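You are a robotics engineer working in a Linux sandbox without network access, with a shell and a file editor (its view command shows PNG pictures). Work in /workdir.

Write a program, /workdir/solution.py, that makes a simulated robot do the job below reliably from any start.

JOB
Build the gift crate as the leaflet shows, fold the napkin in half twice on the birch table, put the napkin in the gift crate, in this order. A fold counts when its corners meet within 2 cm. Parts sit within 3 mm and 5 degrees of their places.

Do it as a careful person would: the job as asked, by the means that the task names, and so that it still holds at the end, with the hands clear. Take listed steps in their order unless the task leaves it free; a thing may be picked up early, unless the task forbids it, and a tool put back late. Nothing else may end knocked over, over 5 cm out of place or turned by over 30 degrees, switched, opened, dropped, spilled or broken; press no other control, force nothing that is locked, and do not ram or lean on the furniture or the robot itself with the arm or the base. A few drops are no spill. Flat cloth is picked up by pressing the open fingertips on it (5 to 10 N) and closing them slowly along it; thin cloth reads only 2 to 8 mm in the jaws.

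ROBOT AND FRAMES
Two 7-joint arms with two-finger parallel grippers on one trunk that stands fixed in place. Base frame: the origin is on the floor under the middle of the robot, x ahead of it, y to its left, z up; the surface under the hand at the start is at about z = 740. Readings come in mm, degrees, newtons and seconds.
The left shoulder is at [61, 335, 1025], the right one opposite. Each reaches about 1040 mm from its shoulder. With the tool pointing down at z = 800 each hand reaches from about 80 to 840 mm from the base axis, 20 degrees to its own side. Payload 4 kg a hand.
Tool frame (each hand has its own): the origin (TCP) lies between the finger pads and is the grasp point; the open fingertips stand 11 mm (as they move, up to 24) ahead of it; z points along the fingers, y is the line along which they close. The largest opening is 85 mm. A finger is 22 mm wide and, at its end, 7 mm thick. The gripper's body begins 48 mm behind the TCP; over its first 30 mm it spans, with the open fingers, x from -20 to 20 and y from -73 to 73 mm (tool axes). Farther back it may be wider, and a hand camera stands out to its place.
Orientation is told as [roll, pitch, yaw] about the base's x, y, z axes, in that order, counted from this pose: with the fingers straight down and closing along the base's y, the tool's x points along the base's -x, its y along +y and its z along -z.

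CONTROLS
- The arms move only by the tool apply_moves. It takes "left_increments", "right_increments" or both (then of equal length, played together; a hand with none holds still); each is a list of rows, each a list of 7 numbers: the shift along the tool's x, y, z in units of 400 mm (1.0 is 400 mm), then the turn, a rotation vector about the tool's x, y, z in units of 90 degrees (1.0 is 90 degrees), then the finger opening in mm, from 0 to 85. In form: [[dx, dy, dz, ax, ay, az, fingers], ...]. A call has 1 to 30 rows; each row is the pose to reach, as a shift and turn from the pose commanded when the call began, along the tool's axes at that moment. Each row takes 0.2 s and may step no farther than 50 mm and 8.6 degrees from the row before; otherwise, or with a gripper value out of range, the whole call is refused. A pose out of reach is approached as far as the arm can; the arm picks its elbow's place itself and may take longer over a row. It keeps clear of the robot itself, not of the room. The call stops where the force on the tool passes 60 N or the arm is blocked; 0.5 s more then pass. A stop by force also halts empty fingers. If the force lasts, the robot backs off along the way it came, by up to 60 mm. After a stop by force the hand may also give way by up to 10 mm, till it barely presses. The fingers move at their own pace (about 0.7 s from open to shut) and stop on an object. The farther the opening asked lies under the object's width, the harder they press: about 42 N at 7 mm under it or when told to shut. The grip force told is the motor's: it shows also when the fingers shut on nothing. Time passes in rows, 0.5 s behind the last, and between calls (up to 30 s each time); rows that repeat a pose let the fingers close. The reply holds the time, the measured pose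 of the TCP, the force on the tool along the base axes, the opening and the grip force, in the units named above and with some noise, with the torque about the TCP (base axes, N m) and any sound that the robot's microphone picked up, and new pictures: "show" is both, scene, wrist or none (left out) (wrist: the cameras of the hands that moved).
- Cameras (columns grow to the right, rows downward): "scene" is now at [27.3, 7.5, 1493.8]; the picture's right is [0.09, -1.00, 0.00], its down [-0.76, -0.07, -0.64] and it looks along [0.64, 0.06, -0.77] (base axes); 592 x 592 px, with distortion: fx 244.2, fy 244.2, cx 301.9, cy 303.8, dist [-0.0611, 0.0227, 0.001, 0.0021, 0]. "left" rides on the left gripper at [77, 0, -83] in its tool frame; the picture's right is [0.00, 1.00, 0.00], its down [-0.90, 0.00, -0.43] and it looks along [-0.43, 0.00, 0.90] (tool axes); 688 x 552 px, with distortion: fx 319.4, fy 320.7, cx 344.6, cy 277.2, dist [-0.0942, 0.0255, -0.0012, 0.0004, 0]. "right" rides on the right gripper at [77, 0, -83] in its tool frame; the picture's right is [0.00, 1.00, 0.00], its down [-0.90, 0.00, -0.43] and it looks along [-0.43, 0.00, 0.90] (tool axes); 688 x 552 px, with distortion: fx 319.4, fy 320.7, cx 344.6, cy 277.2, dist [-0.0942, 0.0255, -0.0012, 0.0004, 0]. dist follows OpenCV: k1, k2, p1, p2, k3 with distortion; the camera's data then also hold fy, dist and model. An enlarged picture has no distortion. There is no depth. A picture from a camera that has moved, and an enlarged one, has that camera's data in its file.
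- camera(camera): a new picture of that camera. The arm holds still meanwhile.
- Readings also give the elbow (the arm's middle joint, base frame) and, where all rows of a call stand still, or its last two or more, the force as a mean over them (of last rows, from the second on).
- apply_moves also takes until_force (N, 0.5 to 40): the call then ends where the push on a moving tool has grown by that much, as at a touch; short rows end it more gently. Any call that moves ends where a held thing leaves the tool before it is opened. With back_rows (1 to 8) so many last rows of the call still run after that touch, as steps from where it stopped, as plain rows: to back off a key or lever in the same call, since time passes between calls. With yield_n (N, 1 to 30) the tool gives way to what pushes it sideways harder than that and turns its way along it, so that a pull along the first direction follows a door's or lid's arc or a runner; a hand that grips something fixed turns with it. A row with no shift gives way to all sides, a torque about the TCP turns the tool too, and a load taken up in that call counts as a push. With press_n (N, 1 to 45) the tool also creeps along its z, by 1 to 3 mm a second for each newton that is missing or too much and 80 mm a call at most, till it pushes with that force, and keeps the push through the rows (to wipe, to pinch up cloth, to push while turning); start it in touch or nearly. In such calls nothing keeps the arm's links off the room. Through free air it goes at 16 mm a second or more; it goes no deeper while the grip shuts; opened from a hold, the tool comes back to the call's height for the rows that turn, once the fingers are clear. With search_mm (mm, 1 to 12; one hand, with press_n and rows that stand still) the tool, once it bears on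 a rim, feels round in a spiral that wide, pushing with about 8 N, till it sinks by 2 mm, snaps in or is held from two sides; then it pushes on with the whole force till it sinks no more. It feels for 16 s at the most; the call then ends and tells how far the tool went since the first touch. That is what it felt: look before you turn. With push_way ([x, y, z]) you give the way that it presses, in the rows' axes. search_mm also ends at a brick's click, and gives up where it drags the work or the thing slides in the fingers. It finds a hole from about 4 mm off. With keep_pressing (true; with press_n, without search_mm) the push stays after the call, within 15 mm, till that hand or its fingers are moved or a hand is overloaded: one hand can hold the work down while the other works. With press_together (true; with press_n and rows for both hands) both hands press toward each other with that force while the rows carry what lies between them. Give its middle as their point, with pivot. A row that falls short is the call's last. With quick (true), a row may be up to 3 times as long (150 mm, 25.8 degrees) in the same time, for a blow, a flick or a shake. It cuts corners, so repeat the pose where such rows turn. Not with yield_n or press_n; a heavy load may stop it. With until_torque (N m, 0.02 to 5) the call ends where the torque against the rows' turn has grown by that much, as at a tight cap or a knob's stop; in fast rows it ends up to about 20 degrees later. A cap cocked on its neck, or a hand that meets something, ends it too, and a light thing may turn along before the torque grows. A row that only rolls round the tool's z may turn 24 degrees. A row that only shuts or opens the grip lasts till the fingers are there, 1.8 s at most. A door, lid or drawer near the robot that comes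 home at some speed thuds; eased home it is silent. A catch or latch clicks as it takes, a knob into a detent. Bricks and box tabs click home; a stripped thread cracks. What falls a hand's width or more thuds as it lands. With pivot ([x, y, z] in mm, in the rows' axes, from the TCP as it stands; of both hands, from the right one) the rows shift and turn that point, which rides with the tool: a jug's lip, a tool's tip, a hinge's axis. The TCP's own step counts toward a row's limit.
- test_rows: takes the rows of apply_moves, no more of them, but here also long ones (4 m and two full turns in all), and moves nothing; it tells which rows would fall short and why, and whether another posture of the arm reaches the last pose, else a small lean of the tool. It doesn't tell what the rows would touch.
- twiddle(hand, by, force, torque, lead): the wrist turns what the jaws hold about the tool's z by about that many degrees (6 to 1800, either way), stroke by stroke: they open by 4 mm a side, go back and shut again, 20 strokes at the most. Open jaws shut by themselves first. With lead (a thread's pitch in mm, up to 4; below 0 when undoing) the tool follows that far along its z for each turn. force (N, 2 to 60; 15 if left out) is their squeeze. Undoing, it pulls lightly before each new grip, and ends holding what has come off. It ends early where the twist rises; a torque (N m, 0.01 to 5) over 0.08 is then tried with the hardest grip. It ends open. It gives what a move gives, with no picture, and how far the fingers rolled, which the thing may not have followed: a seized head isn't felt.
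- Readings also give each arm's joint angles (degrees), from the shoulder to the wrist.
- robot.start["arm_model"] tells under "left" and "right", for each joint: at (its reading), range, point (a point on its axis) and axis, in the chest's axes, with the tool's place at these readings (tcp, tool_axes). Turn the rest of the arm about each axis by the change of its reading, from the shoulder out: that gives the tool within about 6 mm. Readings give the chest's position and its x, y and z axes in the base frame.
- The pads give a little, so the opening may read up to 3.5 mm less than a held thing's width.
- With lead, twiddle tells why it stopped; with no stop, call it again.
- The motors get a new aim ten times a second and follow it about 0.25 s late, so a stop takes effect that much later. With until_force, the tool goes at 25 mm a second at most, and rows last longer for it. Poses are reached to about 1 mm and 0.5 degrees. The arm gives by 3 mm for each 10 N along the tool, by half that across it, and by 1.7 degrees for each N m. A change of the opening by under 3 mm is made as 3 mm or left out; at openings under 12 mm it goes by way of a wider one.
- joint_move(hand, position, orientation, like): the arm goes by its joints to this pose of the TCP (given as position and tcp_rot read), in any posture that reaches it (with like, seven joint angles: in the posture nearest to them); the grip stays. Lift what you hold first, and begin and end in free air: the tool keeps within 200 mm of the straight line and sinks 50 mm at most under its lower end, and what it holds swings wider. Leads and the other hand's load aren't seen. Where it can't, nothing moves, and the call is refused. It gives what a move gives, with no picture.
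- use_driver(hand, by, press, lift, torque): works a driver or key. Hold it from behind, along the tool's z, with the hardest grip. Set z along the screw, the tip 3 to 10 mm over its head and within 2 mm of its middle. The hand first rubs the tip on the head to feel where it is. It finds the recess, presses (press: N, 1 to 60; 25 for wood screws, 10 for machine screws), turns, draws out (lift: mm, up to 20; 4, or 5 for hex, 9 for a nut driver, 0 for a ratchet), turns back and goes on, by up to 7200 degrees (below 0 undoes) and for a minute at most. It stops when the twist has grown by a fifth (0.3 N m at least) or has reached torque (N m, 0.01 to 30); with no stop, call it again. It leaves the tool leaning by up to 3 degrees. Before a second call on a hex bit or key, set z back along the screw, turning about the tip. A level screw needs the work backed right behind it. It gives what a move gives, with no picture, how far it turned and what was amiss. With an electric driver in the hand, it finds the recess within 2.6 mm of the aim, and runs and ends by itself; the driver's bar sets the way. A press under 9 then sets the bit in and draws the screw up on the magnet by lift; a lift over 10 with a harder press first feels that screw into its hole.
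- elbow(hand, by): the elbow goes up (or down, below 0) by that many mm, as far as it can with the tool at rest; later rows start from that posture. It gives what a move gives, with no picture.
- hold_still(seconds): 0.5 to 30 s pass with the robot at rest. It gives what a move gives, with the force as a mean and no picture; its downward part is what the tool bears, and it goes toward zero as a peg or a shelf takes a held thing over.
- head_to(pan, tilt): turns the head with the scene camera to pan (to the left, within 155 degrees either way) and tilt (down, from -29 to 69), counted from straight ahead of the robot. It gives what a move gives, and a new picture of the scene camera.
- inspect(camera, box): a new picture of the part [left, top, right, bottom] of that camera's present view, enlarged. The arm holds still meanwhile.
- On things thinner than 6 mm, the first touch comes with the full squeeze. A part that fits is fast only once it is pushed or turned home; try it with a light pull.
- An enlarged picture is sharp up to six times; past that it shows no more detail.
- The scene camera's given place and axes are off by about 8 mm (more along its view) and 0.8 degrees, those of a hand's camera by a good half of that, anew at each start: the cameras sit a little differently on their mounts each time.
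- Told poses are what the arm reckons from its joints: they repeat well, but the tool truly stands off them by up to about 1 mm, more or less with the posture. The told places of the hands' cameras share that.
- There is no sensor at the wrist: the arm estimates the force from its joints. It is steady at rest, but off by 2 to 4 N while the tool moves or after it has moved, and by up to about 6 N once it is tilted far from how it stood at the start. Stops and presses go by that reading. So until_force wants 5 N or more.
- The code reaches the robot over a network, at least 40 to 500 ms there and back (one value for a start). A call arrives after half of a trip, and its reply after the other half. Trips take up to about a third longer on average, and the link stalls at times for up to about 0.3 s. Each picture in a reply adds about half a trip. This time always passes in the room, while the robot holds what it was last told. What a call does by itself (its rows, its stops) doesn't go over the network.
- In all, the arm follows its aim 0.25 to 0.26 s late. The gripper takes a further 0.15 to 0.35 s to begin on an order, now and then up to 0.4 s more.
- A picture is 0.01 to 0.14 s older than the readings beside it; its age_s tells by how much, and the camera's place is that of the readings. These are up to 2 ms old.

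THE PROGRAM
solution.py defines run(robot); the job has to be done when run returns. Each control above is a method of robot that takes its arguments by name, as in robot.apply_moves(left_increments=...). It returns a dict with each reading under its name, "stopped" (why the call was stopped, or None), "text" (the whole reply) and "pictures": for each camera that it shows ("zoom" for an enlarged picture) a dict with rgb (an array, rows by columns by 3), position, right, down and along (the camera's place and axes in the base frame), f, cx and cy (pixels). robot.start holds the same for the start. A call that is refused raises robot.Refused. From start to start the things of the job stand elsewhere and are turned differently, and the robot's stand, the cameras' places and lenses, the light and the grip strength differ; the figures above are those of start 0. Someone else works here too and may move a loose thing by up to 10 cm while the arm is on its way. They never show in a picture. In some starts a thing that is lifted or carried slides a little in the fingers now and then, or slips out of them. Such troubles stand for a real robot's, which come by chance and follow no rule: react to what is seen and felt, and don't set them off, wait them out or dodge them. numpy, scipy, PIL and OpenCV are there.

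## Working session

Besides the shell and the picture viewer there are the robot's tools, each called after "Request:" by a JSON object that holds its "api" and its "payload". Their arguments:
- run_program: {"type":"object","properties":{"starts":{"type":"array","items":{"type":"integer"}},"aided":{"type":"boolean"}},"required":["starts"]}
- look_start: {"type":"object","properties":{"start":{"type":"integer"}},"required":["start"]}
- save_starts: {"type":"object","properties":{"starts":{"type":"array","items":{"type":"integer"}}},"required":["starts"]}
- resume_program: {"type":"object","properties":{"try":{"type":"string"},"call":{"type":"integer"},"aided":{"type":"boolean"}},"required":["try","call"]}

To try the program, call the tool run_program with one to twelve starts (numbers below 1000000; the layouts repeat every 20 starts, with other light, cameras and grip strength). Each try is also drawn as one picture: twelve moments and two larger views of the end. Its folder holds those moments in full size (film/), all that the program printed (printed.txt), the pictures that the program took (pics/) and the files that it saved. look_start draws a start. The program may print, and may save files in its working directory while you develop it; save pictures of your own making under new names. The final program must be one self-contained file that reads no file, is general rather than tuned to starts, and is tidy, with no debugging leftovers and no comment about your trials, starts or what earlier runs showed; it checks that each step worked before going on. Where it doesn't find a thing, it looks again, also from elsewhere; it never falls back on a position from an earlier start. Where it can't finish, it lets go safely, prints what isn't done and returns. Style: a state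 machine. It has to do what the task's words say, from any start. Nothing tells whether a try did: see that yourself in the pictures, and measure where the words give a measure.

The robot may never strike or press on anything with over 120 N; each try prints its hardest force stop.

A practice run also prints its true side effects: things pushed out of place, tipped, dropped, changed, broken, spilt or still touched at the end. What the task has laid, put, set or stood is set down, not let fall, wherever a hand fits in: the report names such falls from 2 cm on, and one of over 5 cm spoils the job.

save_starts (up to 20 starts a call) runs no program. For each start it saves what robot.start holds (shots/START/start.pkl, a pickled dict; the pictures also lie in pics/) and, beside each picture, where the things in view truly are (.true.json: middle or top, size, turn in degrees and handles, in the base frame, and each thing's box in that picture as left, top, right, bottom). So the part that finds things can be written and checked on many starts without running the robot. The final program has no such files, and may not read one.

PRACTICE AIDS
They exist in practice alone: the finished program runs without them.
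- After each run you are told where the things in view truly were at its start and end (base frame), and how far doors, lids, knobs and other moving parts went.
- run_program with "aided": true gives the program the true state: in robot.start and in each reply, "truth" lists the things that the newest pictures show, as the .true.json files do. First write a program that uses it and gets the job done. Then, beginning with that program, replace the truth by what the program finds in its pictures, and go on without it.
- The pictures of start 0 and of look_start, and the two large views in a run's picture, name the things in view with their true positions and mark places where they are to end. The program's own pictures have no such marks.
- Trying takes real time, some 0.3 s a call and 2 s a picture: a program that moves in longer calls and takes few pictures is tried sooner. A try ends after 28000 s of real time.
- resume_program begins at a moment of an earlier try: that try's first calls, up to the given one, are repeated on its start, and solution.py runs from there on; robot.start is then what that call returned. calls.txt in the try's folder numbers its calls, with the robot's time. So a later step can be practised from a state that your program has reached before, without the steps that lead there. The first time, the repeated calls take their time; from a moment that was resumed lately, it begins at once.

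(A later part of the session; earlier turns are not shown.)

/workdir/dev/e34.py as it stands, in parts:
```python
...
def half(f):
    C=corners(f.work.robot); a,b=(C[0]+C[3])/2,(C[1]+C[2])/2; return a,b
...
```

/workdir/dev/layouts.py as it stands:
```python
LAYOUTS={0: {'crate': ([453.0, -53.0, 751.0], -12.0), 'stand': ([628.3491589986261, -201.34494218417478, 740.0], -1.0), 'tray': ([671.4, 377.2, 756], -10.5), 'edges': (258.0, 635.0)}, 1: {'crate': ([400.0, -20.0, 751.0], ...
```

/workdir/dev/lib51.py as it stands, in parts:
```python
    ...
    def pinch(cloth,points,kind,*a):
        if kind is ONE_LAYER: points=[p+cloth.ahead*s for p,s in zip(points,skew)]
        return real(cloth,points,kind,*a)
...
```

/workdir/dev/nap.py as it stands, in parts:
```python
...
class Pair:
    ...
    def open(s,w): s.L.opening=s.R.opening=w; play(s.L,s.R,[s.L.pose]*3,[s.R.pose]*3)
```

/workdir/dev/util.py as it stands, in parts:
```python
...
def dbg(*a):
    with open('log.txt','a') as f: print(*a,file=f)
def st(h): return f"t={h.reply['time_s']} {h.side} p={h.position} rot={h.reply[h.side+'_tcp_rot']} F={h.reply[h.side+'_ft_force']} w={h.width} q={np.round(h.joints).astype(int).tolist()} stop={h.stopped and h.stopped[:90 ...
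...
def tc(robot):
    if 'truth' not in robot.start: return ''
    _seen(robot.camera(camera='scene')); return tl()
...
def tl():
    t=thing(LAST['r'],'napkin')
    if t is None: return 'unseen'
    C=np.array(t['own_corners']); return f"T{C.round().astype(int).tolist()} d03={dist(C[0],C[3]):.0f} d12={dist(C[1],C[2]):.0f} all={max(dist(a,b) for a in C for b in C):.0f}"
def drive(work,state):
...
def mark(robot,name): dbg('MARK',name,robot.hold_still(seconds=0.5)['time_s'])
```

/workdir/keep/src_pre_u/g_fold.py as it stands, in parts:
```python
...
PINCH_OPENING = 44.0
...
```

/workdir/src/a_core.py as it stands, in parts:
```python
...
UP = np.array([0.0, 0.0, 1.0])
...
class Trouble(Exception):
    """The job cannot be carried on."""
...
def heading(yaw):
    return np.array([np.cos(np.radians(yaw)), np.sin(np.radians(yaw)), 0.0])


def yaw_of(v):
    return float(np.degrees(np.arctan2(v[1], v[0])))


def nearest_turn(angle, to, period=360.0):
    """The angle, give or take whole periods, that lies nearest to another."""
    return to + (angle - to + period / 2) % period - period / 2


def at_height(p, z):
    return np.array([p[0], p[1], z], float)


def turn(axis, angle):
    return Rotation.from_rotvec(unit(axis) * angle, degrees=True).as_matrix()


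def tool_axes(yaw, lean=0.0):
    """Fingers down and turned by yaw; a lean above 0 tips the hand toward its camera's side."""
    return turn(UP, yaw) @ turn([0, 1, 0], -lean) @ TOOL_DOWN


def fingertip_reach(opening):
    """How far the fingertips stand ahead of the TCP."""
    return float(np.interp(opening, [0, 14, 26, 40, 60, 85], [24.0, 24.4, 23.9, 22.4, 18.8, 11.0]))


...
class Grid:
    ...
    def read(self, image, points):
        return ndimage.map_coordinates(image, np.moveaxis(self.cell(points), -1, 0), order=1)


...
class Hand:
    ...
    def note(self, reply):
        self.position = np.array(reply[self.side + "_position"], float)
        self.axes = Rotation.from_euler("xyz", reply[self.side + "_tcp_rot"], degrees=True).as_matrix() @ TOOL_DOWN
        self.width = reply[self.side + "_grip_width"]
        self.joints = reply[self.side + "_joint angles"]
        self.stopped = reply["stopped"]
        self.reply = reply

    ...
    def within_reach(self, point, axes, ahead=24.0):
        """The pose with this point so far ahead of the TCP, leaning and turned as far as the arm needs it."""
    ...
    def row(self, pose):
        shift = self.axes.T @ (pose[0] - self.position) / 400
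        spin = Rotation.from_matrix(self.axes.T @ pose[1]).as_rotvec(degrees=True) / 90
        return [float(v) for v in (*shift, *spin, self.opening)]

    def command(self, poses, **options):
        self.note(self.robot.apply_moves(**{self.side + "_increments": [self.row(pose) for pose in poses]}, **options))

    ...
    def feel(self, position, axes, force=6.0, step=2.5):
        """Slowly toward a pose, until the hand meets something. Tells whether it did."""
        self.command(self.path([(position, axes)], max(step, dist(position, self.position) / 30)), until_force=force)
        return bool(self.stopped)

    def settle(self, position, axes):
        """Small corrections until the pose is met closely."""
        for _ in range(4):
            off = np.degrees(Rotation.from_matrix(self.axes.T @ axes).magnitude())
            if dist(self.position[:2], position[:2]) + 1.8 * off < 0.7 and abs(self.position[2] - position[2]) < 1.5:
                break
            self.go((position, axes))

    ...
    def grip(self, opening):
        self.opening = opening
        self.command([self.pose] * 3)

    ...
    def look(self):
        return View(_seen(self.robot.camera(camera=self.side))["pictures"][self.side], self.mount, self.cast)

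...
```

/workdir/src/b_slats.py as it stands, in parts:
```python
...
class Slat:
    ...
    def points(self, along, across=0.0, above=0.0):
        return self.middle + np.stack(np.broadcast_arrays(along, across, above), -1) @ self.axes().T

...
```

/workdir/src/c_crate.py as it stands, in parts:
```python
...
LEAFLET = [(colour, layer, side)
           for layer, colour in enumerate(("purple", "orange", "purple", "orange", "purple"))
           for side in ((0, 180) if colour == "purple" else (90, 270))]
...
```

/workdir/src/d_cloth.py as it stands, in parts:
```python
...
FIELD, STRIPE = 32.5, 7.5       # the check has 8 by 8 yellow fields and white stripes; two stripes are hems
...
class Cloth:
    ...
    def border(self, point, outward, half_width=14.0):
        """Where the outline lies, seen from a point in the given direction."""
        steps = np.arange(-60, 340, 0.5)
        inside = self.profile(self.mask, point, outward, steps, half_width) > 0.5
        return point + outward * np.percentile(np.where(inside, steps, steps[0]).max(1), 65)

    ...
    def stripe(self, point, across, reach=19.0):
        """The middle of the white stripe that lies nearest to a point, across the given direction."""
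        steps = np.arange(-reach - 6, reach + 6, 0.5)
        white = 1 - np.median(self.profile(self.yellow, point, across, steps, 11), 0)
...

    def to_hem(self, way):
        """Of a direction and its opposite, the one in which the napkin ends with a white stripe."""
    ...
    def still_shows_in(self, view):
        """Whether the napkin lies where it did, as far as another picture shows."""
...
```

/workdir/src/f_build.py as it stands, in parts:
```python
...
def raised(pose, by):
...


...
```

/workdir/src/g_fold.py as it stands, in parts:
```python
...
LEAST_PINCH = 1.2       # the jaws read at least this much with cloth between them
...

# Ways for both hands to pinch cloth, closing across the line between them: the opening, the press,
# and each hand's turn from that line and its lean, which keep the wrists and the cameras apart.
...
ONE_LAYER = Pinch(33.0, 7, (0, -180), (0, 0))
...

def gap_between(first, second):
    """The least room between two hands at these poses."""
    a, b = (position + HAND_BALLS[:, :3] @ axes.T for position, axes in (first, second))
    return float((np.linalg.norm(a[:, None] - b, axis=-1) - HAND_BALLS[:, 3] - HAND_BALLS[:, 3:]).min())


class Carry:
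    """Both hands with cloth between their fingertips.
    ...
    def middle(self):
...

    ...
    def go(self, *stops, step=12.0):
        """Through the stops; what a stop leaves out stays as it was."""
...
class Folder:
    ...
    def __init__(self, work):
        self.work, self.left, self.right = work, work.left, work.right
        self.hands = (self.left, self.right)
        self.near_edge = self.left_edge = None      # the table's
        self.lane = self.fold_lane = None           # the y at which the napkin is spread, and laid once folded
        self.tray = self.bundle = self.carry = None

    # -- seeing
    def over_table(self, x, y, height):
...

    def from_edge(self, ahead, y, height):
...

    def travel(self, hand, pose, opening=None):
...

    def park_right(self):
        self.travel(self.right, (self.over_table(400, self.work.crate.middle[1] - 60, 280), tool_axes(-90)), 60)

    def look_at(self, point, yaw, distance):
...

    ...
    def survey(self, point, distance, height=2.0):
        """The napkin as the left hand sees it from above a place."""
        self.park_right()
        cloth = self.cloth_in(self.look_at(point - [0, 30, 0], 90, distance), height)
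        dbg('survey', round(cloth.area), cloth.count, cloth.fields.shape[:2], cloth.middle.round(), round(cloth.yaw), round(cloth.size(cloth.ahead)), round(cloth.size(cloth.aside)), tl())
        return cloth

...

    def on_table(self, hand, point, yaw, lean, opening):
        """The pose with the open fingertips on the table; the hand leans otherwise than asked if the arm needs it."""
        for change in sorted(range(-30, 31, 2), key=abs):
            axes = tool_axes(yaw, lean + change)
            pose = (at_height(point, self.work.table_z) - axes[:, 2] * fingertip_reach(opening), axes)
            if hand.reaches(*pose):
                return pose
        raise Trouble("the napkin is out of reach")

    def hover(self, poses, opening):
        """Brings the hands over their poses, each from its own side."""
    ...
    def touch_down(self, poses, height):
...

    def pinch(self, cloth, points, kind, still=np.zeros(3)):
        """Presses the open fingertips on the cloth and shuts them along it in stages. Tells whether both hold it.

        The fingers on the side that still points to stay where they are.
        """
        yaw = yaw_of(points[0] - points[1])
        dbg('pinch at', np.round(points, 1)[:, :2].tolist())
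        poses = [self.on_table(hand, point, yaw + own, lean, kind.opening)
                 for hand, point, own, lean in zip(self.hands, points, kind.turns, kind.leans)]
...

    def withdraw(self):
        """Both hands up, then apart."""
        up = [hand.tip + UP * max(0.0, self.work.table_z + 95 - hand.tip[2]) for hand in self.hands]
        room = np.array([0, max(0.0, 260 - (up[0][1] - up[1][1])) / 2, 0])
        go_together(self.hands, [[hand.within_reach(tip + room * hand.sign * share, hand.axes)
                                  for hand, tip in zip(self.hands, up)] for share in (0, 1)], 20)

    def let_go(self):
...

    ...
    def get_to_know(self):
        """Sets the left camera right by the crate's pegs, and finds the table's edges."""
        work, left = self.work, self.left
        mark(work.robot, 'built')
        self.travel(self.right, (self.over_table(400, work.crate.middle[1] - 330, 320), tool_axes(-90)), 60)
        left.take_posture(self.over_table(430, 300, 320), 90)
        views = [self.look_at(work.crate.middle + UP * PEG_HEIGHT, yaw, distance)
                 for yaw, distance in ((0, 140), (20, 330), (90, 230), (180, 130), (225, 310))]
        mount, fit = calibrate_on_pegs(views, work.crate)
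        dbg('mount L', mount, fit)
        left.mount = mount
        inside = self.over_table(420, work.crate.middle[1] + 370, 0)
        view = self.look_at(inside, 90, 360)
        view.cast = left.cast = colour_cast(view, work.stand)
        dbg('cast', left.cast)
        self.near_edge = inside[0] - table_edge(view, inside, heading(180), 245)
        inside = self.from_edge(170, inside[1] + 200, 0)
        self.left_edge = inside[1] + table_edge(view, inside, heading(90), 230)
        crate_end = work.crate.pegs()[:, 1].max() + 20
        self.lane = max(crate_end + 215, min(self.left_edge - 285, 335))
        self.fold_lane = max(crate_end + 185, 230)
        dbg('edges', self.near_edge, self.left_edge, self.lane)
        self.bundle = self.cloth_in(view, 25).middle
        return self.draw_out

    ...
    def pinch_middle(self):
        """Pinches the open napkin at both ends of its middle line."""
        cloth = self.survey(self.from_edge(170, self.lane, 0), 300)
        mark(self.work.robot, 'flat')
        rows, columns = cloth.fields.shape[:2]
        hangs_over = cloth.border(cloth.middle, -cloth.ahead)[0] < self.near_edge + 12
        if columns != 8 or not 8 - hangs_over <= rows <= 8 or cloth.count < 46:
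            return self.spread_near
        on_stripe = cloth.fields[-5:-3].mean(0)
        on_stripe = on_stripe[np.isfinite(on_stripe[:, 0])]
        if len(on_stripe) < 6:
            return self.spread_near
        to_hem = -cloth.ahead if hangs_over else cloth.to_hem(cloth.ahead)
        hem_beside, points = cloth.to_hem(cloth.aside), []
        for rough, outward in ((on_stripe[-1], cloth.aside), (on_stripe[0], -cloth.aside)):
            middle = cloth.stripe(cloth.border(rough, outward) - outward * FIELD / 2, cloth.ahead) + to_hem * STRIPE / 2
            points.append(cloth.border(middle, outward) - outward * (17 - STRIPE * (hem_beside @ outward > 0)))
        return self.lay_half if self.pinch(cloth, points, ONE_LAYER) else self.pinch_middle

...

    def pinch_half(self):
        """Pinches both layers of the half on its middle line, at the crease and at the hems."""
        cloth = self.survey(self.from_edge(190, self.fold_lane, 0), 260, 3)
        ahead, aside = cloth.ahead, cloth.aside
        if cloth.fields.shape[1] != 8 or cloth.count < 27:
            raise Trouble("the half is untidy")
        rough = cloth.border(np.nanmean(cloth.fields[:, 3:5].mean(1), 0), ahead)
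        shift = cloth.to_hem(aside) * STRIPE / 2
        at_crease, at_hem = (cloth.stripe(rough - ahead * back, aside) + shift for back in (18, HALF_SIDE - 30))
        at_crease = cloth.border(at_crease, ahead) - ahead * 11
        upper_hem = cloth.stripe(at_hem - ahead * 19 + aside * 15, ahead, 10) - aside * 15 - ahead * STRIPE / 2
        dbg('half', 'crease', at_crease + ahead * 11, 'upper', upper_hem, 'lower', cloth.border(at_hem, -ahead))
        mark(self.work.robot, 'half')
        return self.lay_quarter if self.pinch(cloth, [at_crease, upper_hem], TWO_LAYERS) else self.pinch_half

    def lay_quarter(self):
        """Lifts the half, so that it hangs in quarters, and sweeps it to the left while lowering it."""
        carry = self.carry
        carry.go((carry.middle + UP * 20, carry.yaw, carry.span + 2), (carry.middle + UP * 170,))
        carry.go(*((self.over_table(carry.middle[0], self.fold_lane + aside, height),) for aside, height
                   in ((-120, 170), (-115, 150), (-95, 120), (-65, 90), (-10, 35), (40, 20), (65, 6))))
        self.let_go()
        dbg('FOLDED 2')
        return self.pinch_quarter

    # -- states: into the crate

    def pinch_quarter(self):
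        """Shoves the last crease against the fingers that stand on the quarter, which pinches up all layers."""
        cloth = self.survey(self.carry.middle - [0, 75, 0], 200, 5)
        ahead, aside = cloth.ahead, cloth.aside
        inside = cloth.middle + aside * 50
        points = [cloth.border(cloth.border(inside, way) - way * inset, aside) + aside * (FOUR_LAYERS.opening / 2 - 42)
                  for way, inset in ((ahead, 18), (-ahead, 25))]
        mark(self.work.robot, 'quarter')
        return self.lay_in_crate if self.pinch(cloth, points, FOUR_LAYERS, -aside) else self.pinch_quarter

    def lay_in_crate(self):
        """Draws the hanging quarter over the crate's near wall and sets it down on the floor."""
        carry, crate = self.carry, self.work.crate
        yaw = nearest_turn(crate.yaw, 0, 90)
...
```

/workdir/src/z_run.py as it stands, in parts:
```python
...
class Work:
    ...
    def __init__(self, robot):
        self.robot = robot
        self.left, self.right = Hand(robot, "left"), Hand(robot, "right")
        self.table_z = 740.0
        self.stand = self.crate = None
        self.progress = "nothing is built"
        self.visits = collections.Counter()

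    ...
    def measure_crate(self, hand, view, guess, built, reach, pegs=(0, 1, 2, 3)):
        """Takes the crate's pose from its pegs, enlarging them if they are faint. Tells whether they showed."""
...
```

```bash
cd /workdir; python3 - <<'F'
s=open('src/g_fold.py').read()
a=s.index('    def pinch_half(self):')
new='''    def pinch_half(self):
        """Takes both layers of the half at the middle of its right end."""
        cloth = self.survey(self.from_edge(190, self.fold_lane, 0), 260, 3)
        mark(self.work.robot, 'half')
        if cloth.fields.shape[1] != 8 or cloth.count < 27:
            raise Trouble("the half is untidy")
        ahead, aside = cloth.ahead, cloth.aside
        ends = []
        for outward in (aside, -aside):
            crease = cloth.border(cloth.middle + outward * 120, ahead)
            ends.append(cloth.border(crease - ahead * GRIP_BACK, outward, 8))
            dbg('top length', (crease - cloth.stripe(crease - ahead * 75, ahead)) @ ahead)
        ends[0] = ends[0] + aside * STRIPE * (cloth.to_hem(aside) @ aside > 0)
        dbg('ends', ends)
        self.half, self.left_end = cloth, ends[0]
        return self.lay_quarter if self.shove_up(cloth, ends[1], -aside, 180, HALF_INSET, 2.0) else self.pinch_half

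    def lay_quarter(self):
        """Carries the right end over to the left one, lets go, and strokes out the strip that was pinched."""
        left, ahead, aside = self.left, self.half.ahead, self.half.aside
        start, axes = left.tip, left.axes
        end = self.left_end - aside * SHORT - ahead * NEARER
        arc = [left.within_reach(at_height(start + (end - start) * share, self.work.table_z + height), axes)
               for share, height in ((0.04, 30), (0.25, 90), (0.5, 130), (0.6, 122), (0.8, 75), (0.93, 35), (1, 20))]
        left.go(*arc, step=12)
        dbg('over', left.width, tc(self.work.robot))
        left.grip(36)
        left.go(*(left.within_reach(left.tip + aside * out + UP * up, left.axes)
                  for out, up in ((20, 3), (35, 20), (35, 50))), step=10)
        dbg('QUARTER', tc(self.work.robot))
        return self.smooth_quarter

    def smooth_quarter(self):
        """Pats down the edge that the fingers have bent up, and sets the second crease."""
        cloth = self.survey(self.left_end - self.half.aside * 45, 200, 5)
        ahead, aside = cloth.ahead, cloth.aside
        for way, inset in PATS:
            edge = cloth.border(cloth.middle, aside * way, 50) - aside * way * inset
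            self.pat([at_height(edge + ahead * along, self.work.table_z) for along in (45, 25, -35, -55)], cloth.yaw + 90)
            dbg('patted', way, tc(self.work.robot))
        return self.pinch_quarter

    # -- states: into the crate

    def pinch_quarter(self):
        """Takes all layers of the quarter at the first crease."""
        cloth = self.survey(self.left_end - self.half.aside * 45, 200, 5)
        mark(self.work.robot, 'quarter')
        ahead, aside = cloth.ahead, cloth.aside
        corner = cloth.border(cloth.middle + ahead * 45, aside)
        edge = cloth.border(corner - aside * Q_BACK, ahead, 10)
        self.quarter, self.off_middle = cloth, (edge - cloth.middle) @ aside
        return self.lay_in_crate if self.shove_up(cloth, edge, ahead, 90, QUARTER_INSET, 3.0) else self.pinch_quarter

    def lay_in_crate(self):
        """Draws the hanging quarter over the crate's left wall and sets it down on the floor."""
        work, left, ahead = self.work, self.left, self.quarter.ahead

        def over_crate(aside, height):
            yaw = nearest_turn(work.crate.yaw, 0, 90)
            tip = work.crate.middle + heading(yaw) * self.off_middle + heading(yaw + 90) * aside + UP * height
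            return left.within_reach(tip, tool_axes(yaw))

        left.go(*(left.within_reach(left.tip - ahead * back + UP * up, left.axes)
                  for back, up in ((8, 30), (70, 115), (100, 175))), step=13)
        dbg('hang', left.width, tc(work.robot))
        left.go(over_crate(160, 175), step=20)
        seen = work.crate.middle
        if not work.measure_crate(left, left.look(), work.crate, work.built, 4):
            dbg('crate has moved')
        left.go(*(over_crate(*stop) for stop in ((150, 130), (96, 80), (0, 55), (12 - END, 36), (-END, 8))), step=12)
        dbg('down', left.width, tc(work.robot))
        left.grip(36)
        left.go(raised(left.pose, 80), step=15)
        dbg('IN', tc(work.robot), work.crate.middle, work.crate.yaw)
        return self.check_crate

    def check_crate(self):
        self.look_at(self.work.crate.middle, 0, 200)
        dbg('END', tl())
        return None

    def recover(self):
        dbg(st(self.left)); dbg(st(self.right))
        for h in self.hands: dbg('int',[l for l in h.reply['text'].split('\\n') if 'row' in l]); h.look()
        raise Trouble("stopped")
'''
s=s[:a]+new
a=s.index('# Ways for both hands'); b=s.index('def gap_between')
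s=s[:a]+'''PINCH_OPENING, PINCH_PRESS = 33.0, 7.0
GRIP_BACK, HALF_INSET, SHORT, NEARER, Q_BACK, QUARTER_INSET, END = 86, 30, 32, 3, 65, 43, 42
PATS = [(1, 8), (-1, 8)]


'''+s[b:]
a=s.index('    def pinch(self'); b=s.index('    def withdraw')
s=s[:a]+'''    def pinch(self, cloth, points):
        """Presses the open fingertips on the cloth and shuts them along it in stages. Tells whether both hold it."""
        yaw = yaw_of(points[0] - points[1])
        dbg('pinch at', np.round(points, 1)[:, :2].tolist())
        poses = [self.on_table(hand, point, yaw + own, PINCH_OPENING)
                 for hand, point, own in zip(self.hands, points, (0, -180))]
        self.hover(poses, PINCH_OPENING)
        if not cloth.still_shows_in(self.left.look()):
            self.withdraw()
            return False
        self.touch_down(poses, 14)
        widths = [*np.linspace(PINCH_OPENING, 20, 6), 20, 20, 20, *np.linspace(20, 12, 6)[1:], *[12] * 4, *[0] * 5]
        rows = [[0.0] * 6 + [float(width)] for width in widths]
        reply = self.work.robot.apply_moves(left_increments=rows, right_increments=rows, press_n=PINCH_PRESS)
        for hand in self.hands:
            hand.note(reply)
            hand.opening = 0.0
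        dbg('pinch', [h.width for h in self.hands], tc(self.work.robot))
        self.carry = Carry(*self.hands)
        if min(hand.width for hand in self.hands) < LEAST_PINCH:
            self.let_go()
            return False
        return True

    def shove_up(self, cloth, edge, outward, yaw, inset, thickness):
        """With one fingertip on the cloth, the other shoves its edge up against it. Tells whether four layers are held.

        The hand rolls as the fingers near each other, so that the outer one keeps to the table.
        """
        left, opening = self.left, inset + 10.0
        level = self.on_table(left, edge, nearest_turn(yaw_of(outward) + 90, yaw, 180), opening)[1]
        inner = at_height(edge - outward * inset, self.work.table_z + thickness)

        def pose_at(width):
            roll = turn(np.cross(UP, outward), np.degrees(np.arcsin(thickness / (width + 7))))
            return inner + roll @ (outward * width / 2 - level[:, 2] * fingertip_reach(width)), roll @ level

        start = pose_at(opening)
        self.travel(left, raised(start, 60), opening)
        if not cloth.still_shows_in(left.look()):
            return False
        left.go(raised(start, 18), step=15)
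        left.settle(*raised(start, 18))
        left.feel(*raised(start, -8), 5)
        widths = [*np.linspace(opening, 12, int((opening - 12) / 3.2) + 1), *[12] * 3, *[0] * 5]
        rows = []
        for reached, left.opening in zip(widths, widths[1:]):
            position, axes = pose_at(max(reached, 12))
            rows.append(left.row((position + left.position - start[0], axes)))
        left.note(self.work.robot.apply_moves(left_increments=rows, press_n=PINCH_PRESS))
        dbg('plough', left.width, left.tip.round(1), tc(self.work.robot))
        return True

    def pat(self, points, yaw):
        """Presses the open fingertips down at these points; the arm's give makes about 12 N of it."""
        left = self.left
        poses = [left.within_reach(point, tool_axes(yaw), fingertip_reach(PINCH_OPENING)) for point in points]
        self.travel(left, raised(poses[0], 32), PINCH_OPENING)
        for pose in poses:
            left.go(raised(pose, 32))
            left.command([raised(pose, height) for height in (20, 10, 4, *[-1.5] * 5, 8, 20, 32)])

'''+s[b:]
s=s.replace('''    def on_table(self, hand, point, yaw, lean, opening):
        """The pose with the open fingertips on the table; the hand leans otherwise than asked if the arm needs it."""
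        for change in sorted(range(-30, 31, 2), key=abs):
            axes = tool_axes(yaw, lean + change)''','''    def on_table(self, hand, point, yaw, opening):
        """The pose with both open fingertips on the table; the hand leans if the arm needs it."""
        for lean in sorted(range(-30, 31, 2), key=abs):
            axes = tool_axes(yaw, lean)''')
s=s.replace("self.pinch(cloth, points, ONE_LAYER)","self.pinch(cloth, points)")
s=s.replace("self.fold_lane = max(crate_end + 185, 230)","self.fold_lane = max(crate_end + 205, 230)")
s=s.replace('''        self.travel(self.right, (self.over_table(400, self.work.crate.middle[1] - 60, 280), tool_axes(-90)), 60)
''','''        self.travel(self.right, (self.over_table(400, self.work.crate.middle[1] - 330, 320), tool_axes(-90)), 60)
''')
s=s.replace('''        self.travel(self.right, (self.over_table(400, work.crate.middle[1] - 330, 320), tool_axes(-90)), 60)
        left.take''','''        self.park_right()
        left.take''')
s=s.replace("self.tray = self.bundle = self.carry = None","self.tray = self.bundle = self.carry = None\n        self.half = self.left_end = self.quarter = self.off_middle = None")
open('src/g_fold.py','w').write(s)
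z=open('src/z_run.py').read()
z=z.replace("        self.stand = self.crate = None\n","        self.stand = self.crate = None\n        self.built = len(LEAFLET)\n")
open('src/z_run.py','w').write(z)
F
cat dev/layouts.py | python3 -c "
import sys; exec(sys.stdin.read())
for k,v in LAYOUTS.items(): print(k,v['crate'][0][:2],v['crate'][1],'tray',v['tray'][0][:2],v['tray'][1],v['edges'])"; mkdir -p dev/old; mv dev/lib51.py dev/lib52.py dev/old/; head -8 dev/old/lib51.py > dev/lib51.py; cat dev/lib51.py
```

```text
0 [453.0, -53.0] -12.0 tray [671.4, 377.2] -10.5 (258.0, 635.0)
1 [400.0, -20.0] 17.0 tray [614.9, 460.7] -10.9 (208.0, 685.0)
2 [412.0, -24.0] -12.0 tray [661.6, 435.0] -7.6 (208.0, 685.0)
3 [391.0, -134.0] 6.0 tray [672.0, 364.0] -4.0 (208.0, 585.0)
4 [381.0, -111.0] -16.0 tray [590.2, 285.3] -1.0 (208.0, 585.0)
5 [404.0, -109.0] 5.0 tray [630.1, 318.7] 27.9 (208.0, 585.0)
6 [388.0, -170.0] -20.0 tray [656.7, 242.3] 1.2 (208.0, 535.0)
7 [413.0, -169.0] -10.0 tray [675.7, 278.0] -0.7 (208.0, 535.0)
8 [404.0, -46.0] -2.0 tray [657.5, 410.6] 9.6 (208.0, 685.0)
9 [464.0, -178.0] -6.0 tray [674.5, 351.3] -16.8 (258.0, 535.0)
10 [420.0, -177.0] -8.0 tray [659.7, 276.1] -15.7 (208.0, 535.0)
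11 [453.0, -188.0] -4.0 tray [659.0, 316.3] -1.5 (258.0, 535.0)
12 [473.0, -202.0] 3.0 tray [662.3, 290.1] 7.5 (258.0, 535.0)
13 [437.0, -53.0] -2.0 tray [700.8, 405.0] -22.3 (258.0, 635.0)
14 [502.0, -185.0] 10.0 tray [758.6, 266.4] 15.3 (308.0, 535.0)
15 [433.0, -24.0] 4.0 tray [701.5, 443.2] 20.5 (258.0, 685.0)
16 [396.0, -196.0] 4.0 tray [639.0, 324.0] -2.8 (208.0, 535.0)
17 [406.0, -103.0] -3.0 tray [630.3, 400.7] -20.3 (208.0, 585.0)
18 [508.0, -194.0] -4.0 tray [757.4, 279.2] 13.6 (308.0, 535.0)
19 [451.0, -59.0] 13.0 tray [724.1, 340.7] -9.0 (258.0, 635.0)
def resumed(body):
    def run(robot):
        w,f=restore(robot); f.fold_lane=max(w.crate.pegs()[:,1].max()+205,230)
        try: body(w,f,robot)
        except (Interrupted,Trouble) as e:
            dbg('int',e); [dbg('int',st(h)) for h in f.hands]
            for h in f.hands: dbg('int',[l for l in h.reply['text'].split('\n') if 'row' in l])
    return run
```

```bash
cd /workdir; cat > dev/e59.py <<'F'
@scratch
def run(w,f,robot):
    k=ORDER.index(w.layout); V=VARS[k%len(VARS)]; globals().update(V); dbg('VAR',w.layout,V)
    drive(w,f.get_to_know)
F
bash dev/var e59 "ORDER=[4,5,8,13,15,17,18,19,9,14,0,2]; VARS=[dict(PATS=[(1,8)]),dict(PATS=[(-1,8),(1,8)])]"
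```

```text
(no output)
```

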